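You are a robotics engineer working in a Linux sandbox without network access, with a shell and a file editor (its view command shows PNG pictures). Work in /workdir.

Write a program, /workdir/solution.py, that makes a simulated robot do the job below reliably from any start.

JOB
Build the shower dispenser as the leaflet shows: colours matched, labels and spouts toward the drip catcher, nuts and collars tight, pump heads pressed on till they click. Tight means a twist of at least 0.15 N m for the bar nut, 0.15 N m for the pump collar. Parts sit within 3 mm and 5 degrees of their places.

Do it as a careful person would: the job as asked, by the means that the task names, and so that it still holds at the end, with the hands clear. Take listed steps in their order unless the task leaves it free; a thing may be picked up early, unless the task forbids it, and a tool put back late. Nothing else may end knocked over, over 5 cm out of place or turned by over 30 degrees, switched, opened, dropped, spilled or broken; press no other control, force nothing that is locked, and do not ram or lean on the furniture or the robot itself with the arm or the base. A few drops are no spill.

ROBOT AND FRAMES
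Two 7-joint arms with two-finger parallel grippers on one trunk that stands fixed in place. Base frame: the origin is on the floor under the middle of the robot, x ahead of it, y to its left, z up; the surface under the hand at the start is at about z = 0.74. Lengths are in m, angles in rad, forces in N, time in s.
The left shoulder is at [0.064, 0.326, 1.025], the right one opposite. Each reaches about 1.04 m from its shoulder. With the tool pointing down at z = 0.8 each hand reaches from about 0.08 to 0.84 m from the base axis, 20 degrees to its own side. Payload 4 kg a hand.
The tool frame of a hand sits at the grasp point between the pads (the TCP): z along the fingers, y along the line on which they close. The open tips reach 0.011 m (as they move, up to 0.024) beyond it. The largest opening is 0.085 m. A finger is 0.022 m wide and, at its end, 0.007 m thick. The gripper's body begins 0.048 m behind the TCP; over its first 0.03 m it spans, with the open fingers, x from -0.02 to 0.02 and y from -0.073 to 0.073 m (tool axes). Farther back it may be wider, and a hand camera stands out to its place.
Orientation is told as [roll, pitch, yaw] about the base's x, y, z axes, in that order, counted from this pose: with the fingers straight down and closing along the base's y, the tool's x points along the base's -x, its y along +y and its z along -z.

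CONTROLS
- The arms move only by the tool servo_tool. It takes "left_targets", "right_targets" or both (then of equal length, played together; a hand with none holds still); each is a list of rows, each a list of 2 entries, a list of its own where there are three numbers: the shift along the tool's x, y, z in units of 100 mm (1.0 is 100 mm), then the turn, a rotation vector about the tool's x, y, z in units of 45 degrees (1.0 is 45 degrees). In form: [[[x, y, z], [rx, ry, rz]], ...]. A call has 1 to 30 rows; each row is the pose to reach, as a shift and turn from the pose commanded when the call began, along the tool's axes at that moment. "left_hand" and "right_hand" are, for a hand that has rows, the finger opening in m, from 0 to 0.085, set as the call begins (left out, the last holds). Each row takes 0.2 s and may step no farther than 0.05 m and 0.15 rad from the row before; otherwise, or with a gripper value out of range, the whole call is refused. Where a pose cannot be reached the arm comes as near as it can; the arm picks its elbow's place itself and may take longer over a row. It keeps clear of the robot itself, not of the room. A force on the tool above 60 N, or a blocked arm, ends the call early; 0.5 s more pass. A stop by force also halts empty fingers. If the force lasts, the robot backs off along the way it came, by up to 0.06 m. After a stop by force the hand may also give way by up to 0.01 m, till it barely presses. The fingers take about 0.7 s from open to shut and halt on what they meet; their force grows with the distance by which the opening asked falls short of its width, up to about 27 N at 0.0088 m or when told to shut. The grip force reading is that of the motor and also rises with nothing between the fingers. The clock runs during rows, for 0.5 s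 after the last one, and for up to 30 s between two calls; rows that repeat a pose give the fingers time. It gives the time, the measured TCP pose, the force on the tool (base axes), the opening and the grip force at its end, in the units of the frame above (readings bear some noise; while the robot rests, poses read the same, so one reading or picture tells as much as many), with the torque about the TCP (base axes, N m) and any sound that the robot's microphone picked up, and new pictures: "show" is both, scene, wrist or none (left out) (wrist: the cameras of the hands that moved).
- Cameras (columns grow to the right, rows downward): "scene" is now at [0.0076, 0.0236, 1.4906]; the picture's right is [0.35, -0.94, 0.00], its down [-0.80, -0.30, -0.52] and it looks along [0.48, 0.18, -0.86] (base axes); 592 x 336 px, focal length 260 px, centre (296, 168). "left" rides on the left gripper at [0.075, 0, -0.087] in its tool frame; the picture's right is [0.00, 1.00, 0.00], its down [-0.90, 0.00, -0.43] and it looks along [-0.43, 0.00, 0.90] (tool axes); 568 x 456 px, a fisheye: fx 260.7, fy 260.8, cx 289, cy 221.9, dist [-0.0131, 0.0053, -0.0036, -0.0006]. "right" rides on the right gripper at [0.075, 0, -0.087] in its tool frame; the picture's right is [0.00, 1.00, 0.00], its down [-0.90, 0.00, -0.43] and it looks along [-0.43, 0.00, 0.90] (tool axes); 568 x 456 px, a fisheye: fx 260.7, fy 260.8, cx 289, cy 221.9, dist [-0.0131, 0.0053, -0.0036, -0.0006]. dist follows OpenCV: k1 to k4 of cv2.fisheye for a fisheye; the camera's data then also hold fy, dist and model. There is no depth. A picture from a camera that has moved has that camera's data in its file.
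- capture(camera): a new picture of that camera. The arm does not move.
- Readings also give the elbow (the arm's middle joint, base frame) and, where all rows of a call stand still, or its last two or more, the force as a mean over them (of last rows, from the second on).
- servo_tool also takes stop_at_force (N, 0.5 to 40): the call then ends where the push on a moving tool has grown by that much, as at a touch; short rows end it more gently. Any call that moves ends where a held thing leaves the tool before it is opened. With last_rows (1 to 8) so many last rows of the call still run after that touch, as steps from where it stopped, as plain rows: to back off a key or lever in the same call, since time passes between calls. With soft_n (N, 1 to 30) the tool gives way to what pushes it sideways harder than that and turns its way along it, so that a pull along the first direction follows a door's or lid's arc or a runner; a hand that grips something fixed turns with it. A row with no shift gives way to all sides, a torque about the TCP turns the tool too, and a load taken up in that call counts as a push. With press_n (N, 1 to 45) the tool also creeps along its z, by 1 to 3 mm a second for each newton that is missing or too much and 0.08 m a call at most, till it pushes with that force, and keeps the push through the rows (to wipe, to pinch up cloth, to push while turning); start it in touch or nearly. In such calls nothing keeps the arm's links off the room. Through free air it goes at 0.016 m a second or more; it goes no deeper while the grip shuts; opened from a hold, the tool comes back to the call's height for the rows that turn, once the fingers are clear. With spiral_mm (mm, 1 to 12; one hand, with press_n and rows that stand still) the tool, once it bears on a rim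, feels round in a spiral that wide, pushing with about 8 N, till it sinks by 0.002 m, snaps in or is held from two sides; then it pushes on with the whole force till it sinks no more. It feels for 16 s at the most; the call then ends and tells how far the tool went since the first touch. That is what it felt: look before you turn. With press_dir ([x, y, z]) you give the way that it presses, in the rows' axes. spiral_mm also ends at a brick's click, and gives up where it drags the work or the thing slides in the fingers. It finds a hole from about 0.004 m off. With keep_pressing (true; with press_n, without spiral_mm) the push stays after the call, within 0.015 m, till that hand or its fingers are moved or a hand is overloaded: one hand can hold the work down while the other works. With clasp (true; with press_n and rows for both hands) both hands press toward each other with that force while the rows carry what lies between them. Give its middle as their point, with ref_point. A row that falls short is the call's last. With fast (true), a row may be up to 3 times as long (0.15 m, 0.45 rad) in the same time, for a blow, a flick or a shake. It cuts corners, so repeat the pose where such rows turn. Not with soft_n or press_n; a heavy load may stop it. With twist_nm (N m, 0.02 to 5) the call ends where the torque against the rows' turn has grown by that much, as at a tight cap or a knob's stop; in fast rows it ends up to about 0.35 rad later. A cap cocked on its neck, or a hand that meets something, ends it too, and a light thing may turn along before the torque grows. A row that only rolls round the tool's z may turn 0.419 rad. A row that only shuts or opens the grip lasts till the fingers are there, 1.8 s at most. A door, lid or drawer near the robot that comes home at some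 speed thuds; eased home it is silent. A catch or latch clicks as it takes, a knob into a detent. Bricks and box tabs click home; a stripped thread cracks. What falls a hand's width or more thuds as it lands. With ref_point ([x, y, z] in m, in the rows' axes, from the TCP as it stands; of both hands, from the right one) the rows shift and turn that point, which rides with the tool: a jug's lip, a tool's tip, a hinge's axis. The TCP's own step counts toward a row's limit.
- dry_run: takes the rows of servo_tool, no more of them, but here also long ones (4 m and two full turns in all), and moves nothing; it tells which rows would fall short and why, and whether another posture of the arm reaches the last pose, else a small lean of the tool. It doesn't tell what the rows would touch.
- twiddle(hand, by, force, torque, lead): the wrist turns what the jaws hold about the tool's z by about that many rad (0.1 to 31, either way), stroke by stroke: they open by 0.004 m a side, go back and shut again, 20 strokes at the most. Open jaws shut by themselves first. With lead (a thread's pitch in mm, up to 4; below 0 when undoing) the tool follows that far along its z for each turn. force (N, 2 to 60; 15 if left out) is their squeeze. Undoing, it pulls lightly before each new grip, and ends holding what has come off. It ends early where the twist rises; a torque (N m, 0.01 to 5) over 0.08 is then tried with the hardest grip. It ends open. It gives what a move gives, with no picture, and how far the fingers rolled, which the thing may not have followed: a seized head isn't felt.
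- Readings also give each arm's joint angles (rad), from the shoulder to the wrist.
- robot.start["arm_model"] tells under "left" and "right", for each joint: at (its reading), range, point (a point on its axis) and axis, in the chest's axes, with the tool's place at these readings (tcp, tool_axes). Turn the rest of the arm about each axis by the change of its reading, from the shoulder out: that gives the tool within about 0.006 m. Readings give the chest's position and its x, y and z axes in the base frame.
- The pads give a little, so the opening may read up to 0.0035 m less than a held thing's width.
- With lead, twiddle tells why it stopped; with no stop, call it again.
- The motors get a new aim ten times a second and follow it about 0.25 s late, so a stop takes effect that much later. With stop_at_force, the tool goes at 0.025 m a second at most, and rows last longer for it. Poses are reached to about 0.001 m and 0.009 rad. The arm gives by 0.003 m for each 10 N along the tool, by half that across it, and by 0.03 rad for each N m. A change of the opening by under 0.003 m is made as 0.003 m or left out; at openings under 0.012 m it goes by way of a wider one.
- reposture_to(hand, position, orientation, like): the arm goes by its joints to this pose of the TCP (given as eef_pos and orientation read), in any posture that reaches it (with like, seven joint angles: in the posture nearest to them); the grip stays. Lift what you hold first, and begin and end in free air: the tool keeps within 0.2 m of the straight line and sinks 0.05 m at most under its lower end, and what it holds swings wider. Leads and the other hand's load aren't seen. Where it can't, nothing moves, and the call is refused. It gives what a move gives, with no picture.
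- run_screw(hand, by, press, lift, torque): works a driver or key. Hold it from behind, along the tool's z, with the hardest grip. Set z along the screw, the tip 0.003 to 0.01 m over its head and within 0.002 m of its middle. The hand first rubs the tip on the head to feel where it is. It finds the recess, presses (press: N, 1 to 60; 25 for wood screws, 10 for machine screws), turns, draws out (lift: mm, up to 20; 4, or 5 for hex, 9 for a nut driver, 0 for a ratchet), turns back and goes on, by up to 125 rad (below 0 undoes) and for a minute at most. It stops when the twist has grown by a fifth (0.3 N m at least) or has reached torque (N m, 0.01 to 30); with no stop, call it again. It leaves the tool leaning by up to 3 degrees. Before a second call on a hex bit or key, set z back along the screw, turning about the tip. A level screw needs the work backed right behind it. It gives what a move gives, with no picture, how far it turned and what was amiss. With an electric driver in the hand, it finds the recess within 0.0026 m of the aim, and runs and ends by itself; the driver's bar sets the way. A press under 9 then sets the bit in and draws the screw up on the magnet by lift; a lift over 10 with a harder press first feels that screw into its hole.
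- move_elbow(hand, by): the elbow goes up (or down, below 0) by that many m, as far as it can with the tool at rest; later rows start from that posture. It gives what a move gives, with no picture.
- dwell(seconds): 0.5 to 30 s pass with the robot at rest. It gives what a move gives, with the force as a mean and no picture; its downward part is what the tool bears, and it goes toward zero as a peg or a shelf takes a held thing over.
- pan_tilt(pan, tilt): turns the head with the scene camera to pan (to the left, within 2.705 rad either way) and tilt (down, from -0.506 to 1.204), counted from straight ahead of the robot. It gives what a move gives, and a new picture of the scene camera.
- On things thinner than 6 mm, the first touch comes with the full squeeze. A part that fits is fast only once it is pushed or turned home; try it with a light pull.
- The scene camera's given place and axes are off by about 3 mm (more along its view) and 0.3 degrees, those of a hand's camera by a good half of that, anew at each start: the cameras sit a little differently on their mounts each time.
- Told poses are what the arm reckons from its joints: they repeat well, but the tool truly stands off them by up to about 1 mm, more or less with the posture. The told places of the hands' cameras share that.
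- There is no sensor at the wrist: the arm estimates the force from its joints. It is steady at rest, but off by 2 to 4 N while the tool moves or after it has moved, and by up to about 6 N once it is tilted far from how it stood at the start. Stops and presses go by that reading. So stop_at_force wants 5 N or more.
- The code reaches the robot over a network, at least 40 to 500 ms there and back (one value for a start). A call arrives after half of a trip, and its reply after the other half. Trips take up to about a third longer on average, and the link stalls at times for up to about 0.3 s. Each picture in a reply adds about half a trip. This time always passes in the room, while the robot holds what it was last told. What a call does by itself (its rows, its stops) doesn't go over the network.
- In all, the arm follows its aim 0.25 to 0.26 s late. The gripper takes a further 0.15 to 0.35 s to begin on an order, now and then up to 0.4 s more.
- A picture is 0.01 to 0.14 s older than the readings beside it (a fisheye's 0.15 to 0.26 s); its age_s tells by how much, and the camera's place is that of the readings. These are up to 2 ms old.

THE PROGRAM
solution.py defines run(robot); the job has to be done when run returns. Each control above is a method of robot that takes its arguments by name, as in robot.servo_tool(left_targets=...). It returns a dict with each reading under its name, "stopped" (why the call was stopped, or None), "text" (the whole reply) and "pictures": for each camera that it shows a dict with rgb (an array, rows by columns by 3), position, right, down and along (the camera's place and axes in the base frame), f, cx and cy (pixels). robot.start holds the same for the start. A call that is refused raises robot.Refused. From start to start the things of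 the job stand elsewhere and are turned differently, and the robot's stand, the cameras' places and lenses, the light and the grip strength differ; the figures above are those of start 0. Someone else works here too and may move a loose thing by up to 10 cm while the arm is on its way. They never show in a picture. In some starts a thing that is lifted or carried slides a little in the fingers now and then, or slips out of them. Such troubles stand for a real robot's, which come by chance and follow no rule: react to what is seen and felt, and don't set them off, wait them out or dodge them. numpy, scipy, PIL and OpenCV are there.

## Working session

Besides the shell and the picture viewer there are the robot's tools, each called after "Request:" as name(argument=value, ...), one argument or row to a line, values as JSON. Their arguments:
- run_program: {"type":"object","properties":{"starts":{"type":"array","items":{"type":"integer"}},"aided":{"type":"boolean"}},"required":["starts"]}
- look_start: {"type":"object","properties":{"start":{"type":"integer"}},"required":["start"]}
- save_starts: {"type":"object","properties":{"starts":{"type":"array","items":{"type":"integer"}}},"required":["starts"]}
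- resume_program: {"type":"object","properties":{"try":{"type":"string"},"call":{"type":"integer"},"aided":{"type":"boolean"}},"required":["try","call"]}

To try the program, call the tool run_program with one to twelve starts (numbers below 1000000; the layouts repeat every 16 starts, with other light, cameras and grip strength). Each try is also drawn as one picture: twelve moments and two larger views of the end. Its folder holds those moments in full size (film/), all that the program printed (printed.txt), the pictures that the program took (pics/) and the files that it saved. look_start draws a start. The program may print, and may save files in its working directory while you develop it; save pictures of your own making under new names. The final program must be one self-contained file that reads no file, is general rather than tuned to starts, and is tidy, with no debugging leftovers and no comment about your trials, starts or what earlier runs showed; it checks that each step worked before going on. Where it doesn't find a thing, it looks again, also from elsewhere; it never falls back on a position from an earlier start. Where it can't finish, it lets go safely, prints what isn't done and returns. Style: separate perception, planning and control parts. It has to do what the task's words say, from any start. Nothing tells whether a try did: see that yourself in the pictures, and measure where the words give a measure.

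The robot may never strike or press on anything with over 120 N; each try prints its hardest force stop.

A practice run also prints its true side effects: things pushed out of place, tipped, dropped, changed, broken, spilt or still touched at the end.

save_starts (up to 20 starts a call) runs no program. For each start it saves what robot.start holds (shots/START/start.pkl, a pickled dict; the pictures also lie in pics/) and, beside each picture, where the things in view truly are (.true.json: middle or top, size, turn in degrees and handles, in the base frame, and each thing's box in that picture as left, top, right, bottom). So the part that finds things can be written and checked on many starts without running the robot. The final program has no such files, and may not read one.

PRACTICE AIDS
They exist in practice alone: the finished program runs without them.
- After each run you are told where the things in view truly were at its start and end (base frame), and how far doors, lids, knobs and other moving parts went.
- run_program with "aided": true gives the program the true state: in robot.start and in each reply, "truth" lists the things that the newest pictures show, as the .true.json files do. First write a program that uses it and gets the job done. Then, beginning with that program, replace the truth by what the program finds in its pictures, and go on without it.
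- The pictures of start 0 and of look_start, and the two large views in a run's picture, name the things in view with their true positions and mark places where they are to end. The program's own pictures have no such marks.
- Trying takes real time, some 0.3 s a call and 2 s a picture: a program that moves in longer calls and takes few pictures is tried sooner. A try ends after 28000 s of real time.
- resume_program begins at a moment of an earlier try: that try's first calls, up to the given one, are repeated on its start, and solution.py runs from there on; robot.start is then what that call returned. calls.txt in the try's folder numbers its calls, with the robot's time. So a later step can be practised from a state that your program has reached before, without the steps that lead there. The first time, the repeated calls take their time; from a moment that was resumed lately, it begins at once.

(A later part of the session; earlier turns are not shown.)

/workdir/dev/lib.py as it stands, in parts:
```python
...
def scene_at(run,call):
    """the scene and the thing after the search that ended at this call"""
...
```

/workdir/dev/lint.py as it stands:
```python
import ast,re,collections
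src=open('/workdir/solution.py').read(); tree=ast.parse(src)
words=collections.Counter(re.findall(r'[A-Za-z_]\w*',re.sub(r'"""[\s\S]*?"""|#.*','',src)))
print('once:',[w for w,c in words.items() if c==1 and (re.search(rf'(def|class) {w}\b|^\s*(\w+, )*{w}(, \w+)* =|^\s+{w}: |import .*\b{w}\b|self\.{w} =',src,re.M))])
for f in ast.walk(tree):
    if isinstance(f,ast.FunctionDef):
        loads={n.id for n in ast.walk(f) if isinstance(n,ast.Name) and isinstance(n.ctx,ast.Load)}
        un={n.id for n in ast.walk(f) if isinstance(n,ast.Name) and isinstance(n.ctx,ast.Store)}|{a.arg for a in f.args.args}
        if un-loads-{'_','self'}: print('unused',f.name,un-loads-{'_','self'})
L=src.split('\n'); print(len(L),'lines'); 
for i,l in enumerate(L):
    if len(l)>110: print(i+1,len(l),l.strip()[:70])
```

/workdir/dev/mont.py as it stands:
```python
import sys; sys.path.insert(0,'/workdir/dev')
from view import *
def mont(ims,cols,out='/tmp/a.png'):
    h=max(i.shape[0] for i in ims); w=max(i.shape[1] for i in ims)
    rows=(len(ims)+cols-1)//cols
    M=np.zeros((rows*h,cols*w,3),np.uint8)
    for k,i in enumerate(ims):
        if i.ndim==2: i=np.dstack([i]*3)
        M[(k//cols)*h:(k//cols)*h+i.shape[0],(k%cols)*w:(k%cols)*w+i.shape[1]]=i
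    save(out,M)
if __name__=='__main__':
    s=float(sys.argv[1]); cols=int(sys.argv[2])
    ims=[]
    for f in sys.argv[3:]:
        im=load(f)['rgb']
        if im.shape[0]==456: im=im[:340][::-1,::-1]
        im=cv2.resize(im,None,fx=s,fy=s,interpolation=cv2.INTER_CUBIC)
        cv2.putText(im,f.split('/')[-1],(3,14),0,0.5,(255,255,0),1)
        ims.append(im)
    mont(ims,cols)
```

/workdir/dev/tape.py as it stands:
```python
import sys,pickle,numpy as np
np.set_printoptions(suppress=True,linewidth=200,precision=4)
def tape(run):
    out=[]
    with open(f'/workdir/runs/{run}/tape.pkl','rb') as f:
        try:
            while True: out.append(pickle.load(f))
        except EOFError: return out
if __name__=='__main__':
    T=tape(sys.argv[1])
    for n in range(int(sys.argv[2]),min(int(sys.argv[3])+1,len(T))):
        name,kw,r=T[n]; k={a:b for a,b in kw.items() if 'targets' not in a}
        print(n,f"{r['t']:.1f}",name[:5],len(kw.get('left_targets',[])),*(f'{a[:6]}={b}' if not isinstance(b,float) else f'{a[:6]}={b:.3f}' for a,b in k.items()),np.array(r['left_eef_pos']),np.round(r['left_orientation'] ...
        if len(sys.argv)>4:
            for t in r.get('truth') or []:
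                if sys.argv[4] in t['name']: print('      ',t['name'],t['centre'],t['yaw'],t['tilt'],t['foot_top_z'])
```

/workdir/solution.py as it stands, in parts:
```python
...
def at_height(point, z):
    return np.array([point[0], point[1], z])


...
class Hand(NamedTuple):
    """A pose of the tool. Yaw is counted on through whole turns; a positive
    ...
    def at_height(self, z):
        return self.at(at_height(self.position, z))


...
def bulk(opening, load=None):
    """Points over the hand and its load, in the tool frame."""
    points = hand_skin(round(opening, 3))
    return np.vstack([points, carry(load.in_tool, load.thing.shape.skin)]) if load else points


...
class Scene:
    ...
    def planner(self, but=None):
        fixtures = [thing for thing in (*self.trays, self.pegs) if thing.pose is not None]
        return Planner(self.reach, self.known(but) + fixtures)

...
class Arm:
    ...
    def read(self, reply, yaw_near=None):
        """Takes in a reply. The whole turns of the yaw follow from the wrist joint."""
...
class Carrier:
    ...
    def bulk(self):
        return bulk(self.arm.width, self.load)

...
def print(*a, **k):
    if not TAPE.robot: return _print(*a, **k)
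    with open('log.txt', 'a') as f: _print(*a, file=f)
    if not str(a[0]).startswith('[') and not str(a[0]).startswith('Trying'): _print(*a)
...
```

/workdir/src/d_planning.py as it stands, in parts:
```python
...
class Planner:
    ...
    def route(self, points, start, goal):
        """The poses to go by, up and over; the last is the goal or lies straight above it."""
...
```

```bash
cd /workdir; cat src/b_kit.py; sed -n '/^def survey_hands/,$p' src/d_planning.py; sed -n '/^def askew/,/^class Planner/p' src/d_planning.py
```

```text
# =============================================================================
# The kit. Each shape has its origin at the middle of its foot, its length
# along x and its front (label, spout, the stand's catcher side) toward -y.
# =============================================================================

TABLE = 0.740
TRAY = TABLE + 0.004
POCKETS = (-0.072, 0.0, 0.072)
POSTS = (-0.122, 0.122)
RACK_HOLES = tuple((x, 0, 0.004) for x in (-0.070, 0.0, 0.070))

WIDE_TRAY = basin(0.299, 0.279, 0.009, 0.008)
SQUARE_TRAY = basin(0.278, 0.278, 0.009, 0.008)
STAND = Shape([Block(0.2735, 0.1255, 0, 0.0105, 0.004, y=-0.027),
               Block(0.204, 0.060, 0.012, 0.025, sharp=False,
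                     holes=tuple((x, 0.026) for x in POCKETS)),
               *(disc(0.006, 0.012, 0.109, x=x, sharp=False) for x in POSTS),
               *(disc(0.003, 0.109, 0.129, x=x) for x in POSTS)],
              [arc([x, 0, 0.0123], 0.016, 0) for x in POCKETS])
DOTS = STAND.showing(*STAND.drawn)
RACK = Shape([Block(0.210, 0.032, 0.099, 0.103),
              *(Block(0.006, 0.032, 0, 0.099, x=x, sharp=False) for x in (-0.102, 0.102))],
             period=np.pi)
PEG_ROW = Shape([disc(0.0035, 0, 0.010, x=x, y=0.064, sharp=False)     # in the rack's frame
                 for x in (-0.0675, -0.0025, 0.0625)])
CATCHER = basin(0.200, 0.034, 0.018, 0.005)
FLASK = Shape([Block(0.050, 0.050, 0, 0.089, 0.008),
               Block(0.040, 0.040, 0.089, 0.096, 0.008, sharp=False),
               disc(0.012, 0.096, 0.128, 0.0094)], period=TURN / 4)
BAR = Shape([Block(0.2675, 0.044, 0, 0.008, 0.001,
                   holes=(*((x, 0.0142) for x in POCKETS), *((x, 0.0037) for x in POSTS)))],
            period=np.pi)
NUT = Shape([disc(0.007, 0, 0.003, sharp=False), disc(0.0121, 0.003, 0.013, 0.0035)], period=0)
RING = Shape([disc(0.0185, 0, 0.008, 0.0135)], period=0)
CORE = Shape([disc(0.0027, 0, 0.077, sharp=False), disc(0.008, 0.077, 0.100, sharp=False),
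              disc(0.0125, 0.100, 0.1018), disc(0.0063, 0.1018, 0.1168),
              disc(0.003, 0.1168, 0.129)], period=0)
COLLAR = Shape([disc(0.0166, 0, 0.018, 0.0074, sharp=False)],
               [arc([0, 0, 0.018], 0.0166, 0.018), arc([0, 0, 0.018], 0.0074, 0)], period=0)
HEAD = Shape([disc(0.006, 0, 0.0125, sharp=False), disc(0.0114, 0.0125, 0.021, sharp=False),
              disc(0.0121, 0.021, 0.023), Block(0.008, 0.042, 0.014, 0.0195, y=-0.031, sharp=False)],
             [arc([0, 0, 0], 0.006, 0), arc([0, 0, 0.0125], 0.0114, 0),
              segment([-0.0058, -0.0125, 0.0205], [-0.0039, -0.0520, 0.0200], 0.006),
              segment([-0.0039, -0.0520, 0.0200], [0.0039, -0.0520, 0.0200], 0.006),
              segment([0.0039, -0.0520, 0.0200], [0.0058, -0.0125, 0.0205], 0.006)])

# How parts look to the camera of the hand that holds them, from the side of +x.
HELD_FLASK = FLASK.showing(Block(0.050, 0.050, 0, 0, 0.008).rim(), flanks(0.0203, 0.0243, 0.006, 0.08),
                           disc(0.012, 0.128, 0.128, 0.0094).rim(), flanks(0.002, 0.012, 0.108, 0.126),
                           *(arc([-0.017, y, 0.090], 0.008, 0, start, TURN / 4)
                             for y, start in ((0.017, TURN / 4), (-0.017, TURN / 2))))
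HELD_CORE = CORE.showing(CORE.edges, flanks(0, 0.0027, 0, 0.077), arc([0, 0, 0], 0.0027, 0),
                         flanks(0.001, 0.008, 0.079, 0.100), arc([0, 0, 0.077], 0.008, 0))

FULL_RACK = RACK.with_parts([(CORE, hole) for hole in RACK_HOLES])
COLOURS = ("orange", "green", "blue")       # in the order of their strongest channel

ACROSS, ANY_YAW = (0, np.pi), tuple(np.arange(24) * TURN / 24)
BESIDE_SPOUT = tuple(side * TURN / 4 + skew for side in (1, -1) for skew in (0, 0.6, -0.6))
ALL_ROUND = tuple(heading(yaw) for yaw in ANY_YAW)
ENDS, SIDES = ALL_ROUND[::12], ALL_ROUND[6::12]


def any_way(period):
    """Tilts and spins that cover all the ways in which a part may lie."""
    return tuple((tilt, spin) for tilt in np.linspace(0, np.pi, 9)
                 for spin in np.linspace(0, period, 1 + int(period * np.sin(tilt) / 0.45), False))


class Rescue(NamedTuple):
    """How a part that has fallen is found, held and set down; all in its own frame."""
    solid: Solid
    lies: tuple                                 # the tilts and spins at which it may lie
    waists: tuple                               # the points over which the pads may close
    closings: tuple = ALL_ROUND                 # the lines on which they may close
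    landings: tuple = (UP, *ALL_ROUND, -UP)     # what may point up when it is set down
    two_faced: bool = False                     # whether it is the same upside down
    perches: tuple = (0.117,)                   # the heights on the stand at which it may lie

    @property
    def small(self):
        return self.solid.radius < 0.04


CATCHER_RESCUE = Rescue(
    Solid([CATCHER.blocks], [CATCHER.edges, Block(0.193, 0.027, 0, 0.018, 0.003).rim()],
          [Block(0.200, 0.034, 0, 0, 0.005).rim()], np.pi),
    any_way(np.pi), tuple((x, 0, 0.009) for x in (0, -0.04, 0.04, -0.08, 0.08)),
    (*SIDES, UP, -UP), (UP, *ENDS, -UP), perches=())
FLASK_RESCUE = Rescue(
    Solid([[Block(0.050, 0.050, 0.005, 0.089, 0.008), Block(0.042, 0.042, 0, 0.096, 0.006)],
           FLASK.blocks[2:]], circles(0.128, 0.012, 0.0094), period=TURN / 4),
    any_way(TURN / 4), ((0, 0, 0.068), (0, 0, 0.080), (0, 0, 0.045)),
    landings=(UP, *ALL_ROUND), perches=(0.025,))
BAR_RESCUE = Rescue(
    Solid([BAR.blocks], [BAR.edges], [BAR.blocks[0]._replace(top=0).rim()], np.pi),
    any_way(np.pi), tuple((x, 0, 0.005) for x in (0, -0.036, 0.036, -0.07, 0.07, -0.1, 0.1)),
    SIDES, (UP,), two_faced=True, perches=(0.115, 0.138))
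NUT_RESCUE = Rescue(
    Solid([[block] for block in NUT.blocks], circles(0.013, 0.0121, 0.0035),
          [*circles(0.003, 0.0121), *circles(0, 0.0035), arc([0, 0, 0.003], 0.007, -0.003)], 0),
    any_way(0), ((0, 0, 0.008), (0, 0, 0.013)))
RING_RESCUE = Rescue(
    Solid([RING.blocks], circles(0.008, 0.0185, 0.0135), circles(0, 0.0185, 0.0135), 0),
    any_way(0)[:5], ((0, 0, 0.005),), landings=(UP, *ALL_ROUND), two_faced=True)
CORE_RESCUE = Rescue(
    Solid([[disc(0.0027, 0, 0.067)], [disc(0.0027, 0.067, 0.068), CORE.blocks[1]],
           *([block] for block in CORE.blocks[2:])], circles(0.1018, 0.0125), circles(0.1, 0.0125), 0),
    tuple((tilt, 0) for tilt in (0, 0.4, 0.8, 1.1, 1.3, 1.47, 1.65, 1.85, 2.1, 2.4, 2.7)),
    tuple((0, 0, z) for z in (0.120, 0.086, 0.055, 0.030, 0.012)), landings=ALL_ROUND)
COLLAR_RESCUE = Rescue(
    Solid([COLLAR.blocks], circles(0.018, 0.0166, 0.0074),
          circles(0, 0.0166, 0.014), 0, sunken=circles(0.016, 0.0074)),
    any_way(0), ((0, 0, 0.009), (0, 0, 0.016)))
HEAD_RESCUE = Rescue(
    Solid([[disc(0.0066, 0, 0.012)], [disc(0.0122, 0.0134, 0.0224), disc(0.0105, 0.012, 0.024)],
           [Block(0.0113, 0.001, 0.0136, 0.0234, y=-0.010), Block(0.0078, 0.001, 0.0139, 0.019, y=-0.0514)]],
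          circles(0.024, 0.0105), circles(0.012, 0.0113) + circles(0, 0.0066, 0.0033)),
    ((0.3, 0), (0, 0), (np.pi, 0), *product((0.8, TURN / 4, 2.35), (1.41, -1.41))),
    tuple((0, y, 0.017) for y in (0, -0.036, -0.052)),
    (*ENDS, *SIDES, UP, -UP), (UP, heading(0.16), heading(np.pi - 0.16), -UP))


@dataclass(eq=False)
class Kind:
    """How things of one kind are found and, if they are parts, held and fitted."""
    name: str
    shape: Shape
    rests: tuple            # the poses in which it may lie, but for its place and yaw
    rescue: Rescue = None
    span: float = 0.0       # its width between the pads
    tips: float = 0.0       # the height over its foot down to which the fingers go
    grips: tuple = ANY_YAW  # the yaws of the hand, relative to it, that suit it
    seatings: int = 24      # how many ways round it fits its seat
    entry: float = 0.0      # the height over its seat at which it may first touch
    caught: float = 0.0     # from this height over its seat, it drops in by itself
    guide: float = None     # over this height, the stand's edges at the seat guide it
    drive: float = 0.0      # the last stretch, by which it is screwed or pressed on
    lead: float = 0.0       # its thread's pitch
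    paint: tuple = None     # the radius and height at which its colour shows
    stations: tuple = (0,)  # where along its length it may be held
    dip: float = 0.0        # how much lower than its tip a leaning finger's corner may go
    held: Shape = None      # its look in the hand, where that differs
    play: float = 0.003     # how far it may tilt as the pads close on it
    spins: tuple = (0,)     # by how much they may roll it round

    @property
    def long(self):
        return self.shape.period == np.pi


def resting(*heights, tilt=0.0):
    return tuple(frame((0, 0, z), turned([tilt, 0, 0])) for z in heights)


CATCHERS = Kind("drip catcher", CATCHER, resting(TRAY), CATCHER_RESCUE, span=0.034, tips=0.009,
                grips=ACROSS, seatings=2, entry=0.008, caught=0.0025,
                stations=(0, -0.021, 0.021, -0.042, 0.042))
FLASKS = Kind("flask", FLASK, resting(TRAY), FLASK_RESCUE, span=0.050, tips=0.071, grips=ANY_YAW[::6],
              seatings=1, entry=0.013, caught=0.008, guide=0.0, paint=(0.019, 0.092), held=HELD_FLASK)
BARS = Kind("bar", BAR, resting(TRAY + 0.012, TRAY), BAR_RESCUE, span=0.044, tips=0.0007,
            grips=ACROSS, seatings=2, entry=0.031, caught=0.012, stations=(0, -0.036, 0.036))
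NUTS = Kind("nut", NUT, resting(TRAY), NUT_RESCUE, span=0.024, tips=0.0015,
            entry=0.012, caught=0.003, guide=0.11, drive=0.006, lead=0.001)
RINGS = Kind("ring", RING, resting(TRAY), RING_RESCUE, span=0.037, tips=0.0012,
             entry=0.023, caught=0.012, guide=0.13, paint=(0.016, 0.008))
CORES = Kind("pump core", CORE, resting(TRAY + 0.004), CORE_RESCUE, span=0.013, tips=0.104,
             entry=0.100, caught=0.015, guide=0.13, held=HELD_CORE)
COLLARS = Kind("collar", COLLAR, resting(TRAY), COLLAR_RESCUE, span=0.033, tips=0.0035,
               entry=0.042, caught=0.005, guide=0.13, drive=0.006, lead=0.002)
HEADS = Kind("pump head", HEAD, resting(TRAY, tilt=0.05) + resting(TRAY + 0.002, tilt=0.3), HEAD_RESCUE,
             span=0.0246, tips=0.0105, grips=BESIDE_SPOUT, seatings=1,
             entry=0.012, caught=0.003, guide=0.15, drive=0.006, dip=0.0075,
             play=0.04, spins=(0, 0.08, -0.08, 0.16, -0.16))
STANDS = Kind("stand", STAND, resting(TABLE))
RACKS = Kind("rack of pump cores", FULL_RACK, resting(TRAY))
PEGS = Kind("pegs of the pump heads", PEG_ROW, resting(TRAY))
SQUARE_TRAYS = Kind("tray under the bar", SQUARE_TRAY, resting(TABLE))
WIDE_TRAYS = Kind("tray under the rack", WIDE_TRAY, resting(TABLE))


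@dataclass(eq=False)
class Thing:
    """One thing on the table, and where it was last seen."""
    kind: Kind
    colour: str = None
    pose: np.ndarray = None
    shape: Shape = None
    fallen: bool = False    # whether it may lie any way up
    strayed: bool = False   # whether it may also be far from its pose
    hunts: int = 0          # how often the whole table has been searched for it

    def __post_init__(self):
        self.shape = self.shape or self.kind.shape

    @property
    def position(self):
        return self.pose[:3, 3]

    @property
    def middle(self):
        return carry(self.pose, self.shape.middle)


class Step(NamedTuple):
    kind: Kind
    seat: tuple             # where its foot ends, in the stand's frame
    colour: str = None

    def __str__(self):
        return f"{self.colour or ''} {self.kind.name}".strip()


def leaflet(dot_colours):
    """The leaflet's steps in their order, given the colours of the stand's dots."""
    columns = list(zip(POCKETS, dot_colours))
    return [Step(CATCHERS, (0, -0.0633, 0.012)),
            *(Step(FLASKS, (x, 0, 0.012), colour) for x, colour in columns),
            Step(BARS, (0, 0, 0.109)),
            *(Step(NUTS, (x, 0, 0.117)) for x in POSTS),
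            *(Step(RINGS, (x, 0, 0.117), colour) for x, colour in columns),
            *(Step(CORES, (x, 0, 0.040)) for x in POCKETS),
            *(Step(COLLARS, (x, 0, 0.127)) for x in POCKETS),
            *(Step(HEADS, (x, 0, 0.157)) for x in POCKETS)]


CAMERA = np.array([0.075, 0.0, -0.087])     # in the tool frame


def tip_reach(opening):
    """How far the fingertips stand beyond the TCP; the fingers swing on links."""
    link = 0.05715
    return 0.011 + np.sqrt(link ** 2 - (opening / 2 - 0.0056) ** 2) - 0.766 * link


WRIST_BLOCKS = [disc(0.040, -0.250, -0.175), disc(0.056, -0.365, -0.250)]     # in the tool frame


def hand_blocks(opening):
    """The gripper and its camera, in the tool frame."""
    tip, half, knuckle = tip_reach(opening), opening / 2, 0.069 - (0.085 - opening) ** 2
    blocks = [Block(0.016, 0.070, -0.055, -0.048), Block(0.040, 0.070, -0.100, -0.055),
              disc(0.040, -0.175, -0.098),
              Block(0.022, 0.040, -0.120, -0.080, x=-0.048),
              Block(0.060, 0.028, -0.125, -0.080, x=0.068),
              Block(0.050, 0.094, -0.170, -0.130, x=0.055)]
    for side in (-1, 1):
        blocks += [Block(0.022, 0.008, tip - 0.038, tip, y=side * (half + 0.004)),
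                   Block(0.039, 0.031, tip - 0.062, tip - 0.038, y=side * (half + 0.0155))]
        for outer, back in zip(np.linspace(half + 0.031, knuckle, 4)[1:], (0.053, 0.067, 0.082)):
            blocks.append(Block(0.027, 0.030, -0.092, tip - back, y=side * (outer - 0.015)))
    return blocks
def survey_hands(shift):
    """Poses from which the camera sees the whole table, in a loop."""
    places = [(0.36, 0.72), (0.37, 0.50), (0.39, 0.28), (0.36, 0.06), (0.36, -0.16)]
    places += [(0.52, y) for y in (-0.08, 0.12, 0.32, 0.52, 0.72)]
    return [Hand(np.array([x + shift[0], y + shift[1], 1.02]), TURN / 4) for x, y in places]


def places_over(low, high):
    """Places all over an area, in rows there and back."""
    xs, ys = (np.linspace(low[k] + 0.07, high[k] - 0.07, int(0.5 + (high[k] - low[k]) / 0.125) or 1)
              for k in (0, 1))
    return [np.array([x, y, TABLE]) for k, x in enumerate(xs) for y in ys[::(-1) ** k]]


def places_round(reach, centre, radius):
    """Places on those sides of a point from which the camera can look back at it."""
    return [centre + radius * heading(reach.middle_yaw(centre) + k * TURN / 4) for k in (1, 2, 3)]


def calibration_hands(reach, stand):
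    """High and low poses for the open hand, with the camera all round the stand."""
    centre, along = stand[:3, 3], stand[:3, 0]
    middle = reach.middle_yaw(centre)
    across = middle + wrap(yaw_of(stand) + TURN / 4 - middle, np.pi)
    diagonals = middle + wrap(yaw_of(stand) - middle, TURN / 4) + (np.arange(4) - 1.5) * TURN / 4
    high = [Hand(centre + side * 0.08 * along + 0.06 * heading(across) + 0.17 * UP, across)
            for side in (-1, 1)]
    high += [Hand(centre + 0.21 * UP, yaw) for yaw in diagonals]
    return ([hand for hand in high if reach.allows(hand)],
            [Hand(centre + 0.07 * UP, yaw) for yaw in diagonals[::-1]])


class Scene:
    """What is known of the things on the table. A thing that is in the hand, or
    hasn't been found, has no pose."""

    def __init__(self, reach):
        self.reach = reach
        self.stand, self.rack, self.pegs = Thing(STANDS), Thing(RACKS), Thing(PEGS)
        self.loose = [Thing(BARS), Thing(CATCHERS),     # those that are easiest to tell come first
                      *(Thing(kind, colour) for kind in (FLASKS, RINGS) for colour in COLOURS),
                      *(Thing(kind) for kind in [COLLARS] * 3 + [NUTS] * 2 + [HEADS] * 3)]
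        self.trays = Thing(SQUARE_TRAYS), Thing(WIDE_TRAYS)

    def unpack_rack(self):
        """Tells the cores from their rack. The pegs stand beside it, where the heads are."""
        heads = np.mean([thing.position for thing in self.loose if thing.kind is HEADS], axis=0)
        behind = carry(inverse(self.rack.pose), heads)[1] < 0
        self.pegs.pose = self.rack.pose @ upright((0, 0, 0), np.pi * behind)
        self.rack.shape = RACK
        self.loose += [Thing(CORES, pose=self.rack.pose @ frame(hole)) for hole in RACK_HOLES]

    def fitted(self, part, step):
        self.loose.remove(part)
        self.stand.shape = self.stand.shape.with_parts([(part.shape, step.seat)])

    def known(self, but=None):
        return [thing for thing in (self.stand, self.rack, *self.loose)
                if thing.pose is not None and thing is not but]

    def planner(self, but=None):
        fixtures = [thing for thing in (*self.trays, self.pegs) if thing.pose is not None]
        return Planner(self.reach, self.known(but) + fixtures)

    def bounds(self):
        """The stretch of the table on which a fallen part may come to lie."""
        corners = np.vstack([carry(thing.pose, thing.shape.hull) for thing in self.planner().things
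                             if not thing.kind.rescue])
        low, high = corners[:, :2].min(axis=0), corners[:, :2].max(axis=0)
        return np.clip([low - (0.09, 0.15), high + (0.03, 0.15)], *TABLE_AREA)

    def gap(self, point, thing):
        """How far a point is from a thing, seen from above."""
        return np.hypot(*(carry(thing.pose, thing.shape.skin) - point)[:, :2].T).min()

    def places(self, but=None):
        """The roomiest places for setting a thing aside: on the square tray, away from
        the bar's supports, and on the table beside it, away from the stand."""
        tray = self.trays[0]
        if tray.pose is None:
            return []
        pose = upright(tray.position + 0.001 * UP, wrap(yaw_of(tray.pose), TURN / 4))
        away = np.sign(tray.position[1] - self.stand.position[1])
        grid = product((-0.015, 0.03, 0.075), np.linspace(-0.085, 0.085, 5), [TRAY - TABLE])
        on_tray = carry(pose, list(grid))
        room = [min(self.gap(place, thing) for thing in self.known(but)) for place in on_tray]
        roomy = [on_tray[k] for k in np.argsort(room)[-5:] if room[k] > 0.055]
        return [*roomy, *carry(pose, [(x, 0.21 * away, 0) for x in (-0.04, 0.03)])]

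    def seat(self, step):
        return self.stand.pose @ frame(step.seat)

    def start(self, step):
        """The pose from which the step's part is screwed or pressed on, or its seat."""
        return self.seat(step) @ frame(UP * step.kind.drive)

    def sits(self, part, step, raised=0.0):
        """Whether a part is on its seat, or above it by no more than it may be raised."""
        off = inverse(self.seat(step)) @ part.pose
        period, hull = part.shape.period, part.shape.hull
        rise = (carry(off, hull) - hull)[:, 2].max()
        return (np.hypot(*off[:2, 3]) < 0.0035 and rise < raised + 0.0033
                and (not period or abs(wrap(yaw_of(off), period)) < 0.07))
def askew(kind, yaw):
    return kind is HEADS and abs(np.cos(yaw)) > 0.1


def grip(kind, yaw, pitch):
    """The tool's pose in a part's frame. A leaning finger is set with its low
    corner near the part's axis, so that the pads cover as much as they can; on a
    head that is taken askew, the fingers keep off the spout."""
    axes = Hand(np.zeros(3), yaw, pitch).pose[:3, :3]
    off_middle = -0.006 * np.clip(pitch / 0.3, -1, 1)
    if askew(kind, yaw):
        off_middle = 0.0065 * np.sign(np.sin(yaw))
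    low_corner = 0.011 * abs(np.sin(pitch)) + off_middle * np.sin(pitch)
    height = kind.tips + max(low_corner - kind.dip, 0)
    return frame(UP * height - axes @ (off_middle, 0, tip_reach(kind.span)), axes)


def peek(hand, thing):
    """The hand raised from a grasp till the fingertips are just over the thing."""
    top = carry(thing.pose, thing.shape.hull)[:, 2].max()
    return hand.raised(top + 0.012 - carry(hand.pose, (0, 0, tip_reach(thing.kind.span)))[2])


def between_pads(planned, reached):
    """A part's pose in the tool frame once the pads have centred and squared it."""
    off = reached @ inverse(planned)
    return frame(off[:3, 3] * (1, 0, 1), turned(turn_of(off[:3, :3]) * (0, 1, 0))) @ planned


def pinch(thing, waist, closing, lean):
    """The tool's pose, leaning about the line on which it closes, with the pads over a
    point of a thing; the thing's width there; and how far the tips reach past the point."""
    extent = np.vstack([block.corners() for block in thing.shape.blocks
                        if block.bottom - 0.011 < waist[2] < block.top + 0.011
                        and block._replace(holes=()).margin(waist) < 0.02]) @ closing
    middle = waist + closing * ((extent.min() + extent.max()) / 2 - waist @ closing)
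    across, span = thing.pose[:3, :3] @ closing, np.ptp(extent)
    level = Hand(np.zeros(3), bearing(across) - TURN / 4, 0, np.arcsin(np.clip(across[2], -1, 1)))
    axes = level.pose[:3, :3] @ turned([0, lean, 0])
    skin = (thing.shape.skin - middle) @ thing.pose[:3, :3].T @ axes
    depth = min(0.011, skin[np.abs(skin[:, 0]) < 0.011, 2].max() - 0.0007)
    return frame(carry(thing.pose, middle) - axes[:, 2] * (tip_reach(span) - depth), axes), span, depth


class Planner:
```

```bash
cd /workdir; mv dev/extra.py dev/extra_off.py; export OMP_NUM_THREADS=1 OPENBLAS_NUM_THREADS=1; cat > /tmp/w2.py <<'E'
exec(open('/workdir/dev/lib.py').read())
S,t,a=scene_at('038_start188',268); P=S.planner()
here=Hand(np.array([0.219,0.327,0.915]),3.122,-0.148); pts=bulk(0.03)
for goal in (Hand(np.array([0.2364,0.2111,0.79]),3.91,1.0), Hand(np.array([0.5,0.2,0.79]),3.0,0.0),Hand(np.array([0.5,0.2,1.0]),3.0,0.0), here):
    t0=time.time(); w=P.route(pts,here,goal); print(len(w),w[-1] is goal,[np.r_[h.position,h[1:]].round(3) for h in w],round(time.time()-t0,3))
w=P.route(pts,here.at_height(0.8),here); print(len(w),w)
print(len(bulk(0.03)))
E
dev/py /tmp/w2.py; dev/build final; python3 dev/lint.py; awk 'length>110' solution.py; wc solution.py; grep -n "open(\|pickle\|truth\|import" solution.py
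```

```text
2 False [array([0.276, 0.147, 0.916, 3.527, 0.442, 0.   ]), array([0.236, 0.211, 0.916, 3.91 , 1.   , 0.   ])] 0.099
1 False [array([0.5  , 0.2  , 0.916, 3.   , 0.   , 0.   ])] 0.043
1 True [array([0.5, 0.2, 1. , 3. , 0. , 0. ])] 0.043
1 True [array([ 0.219,  0.327,  0.915,  3.122, -0.148,  0.   ])] 0.002
2 [Hand(position=array([0.219, 0.327, 0.915]), yaw=3.122, pitch=-0.148, roll=0.0), Hand(position=array([0.219, 0.327, 0.915]), yaw=3.122, pitch=-0.148, roll=0.0)]
7576
once: ['numpy', '__post_init__', '__str__']
unused look {'close'}
2340 lines
  2339  13596 115590 solution.py
6:from contextlib import suppress
7:from dataclasses import dataclass
8:from functools import cached_property, lru_cache
9:from itertools import product
10:from typing import NamedTuple
12:import cv2
13:import numpy as np
14:from scipy.fft import fft2, ifft2
15:from scipy.optimize import least_squares
16:from scipy.spatial.transform import Rotation
```

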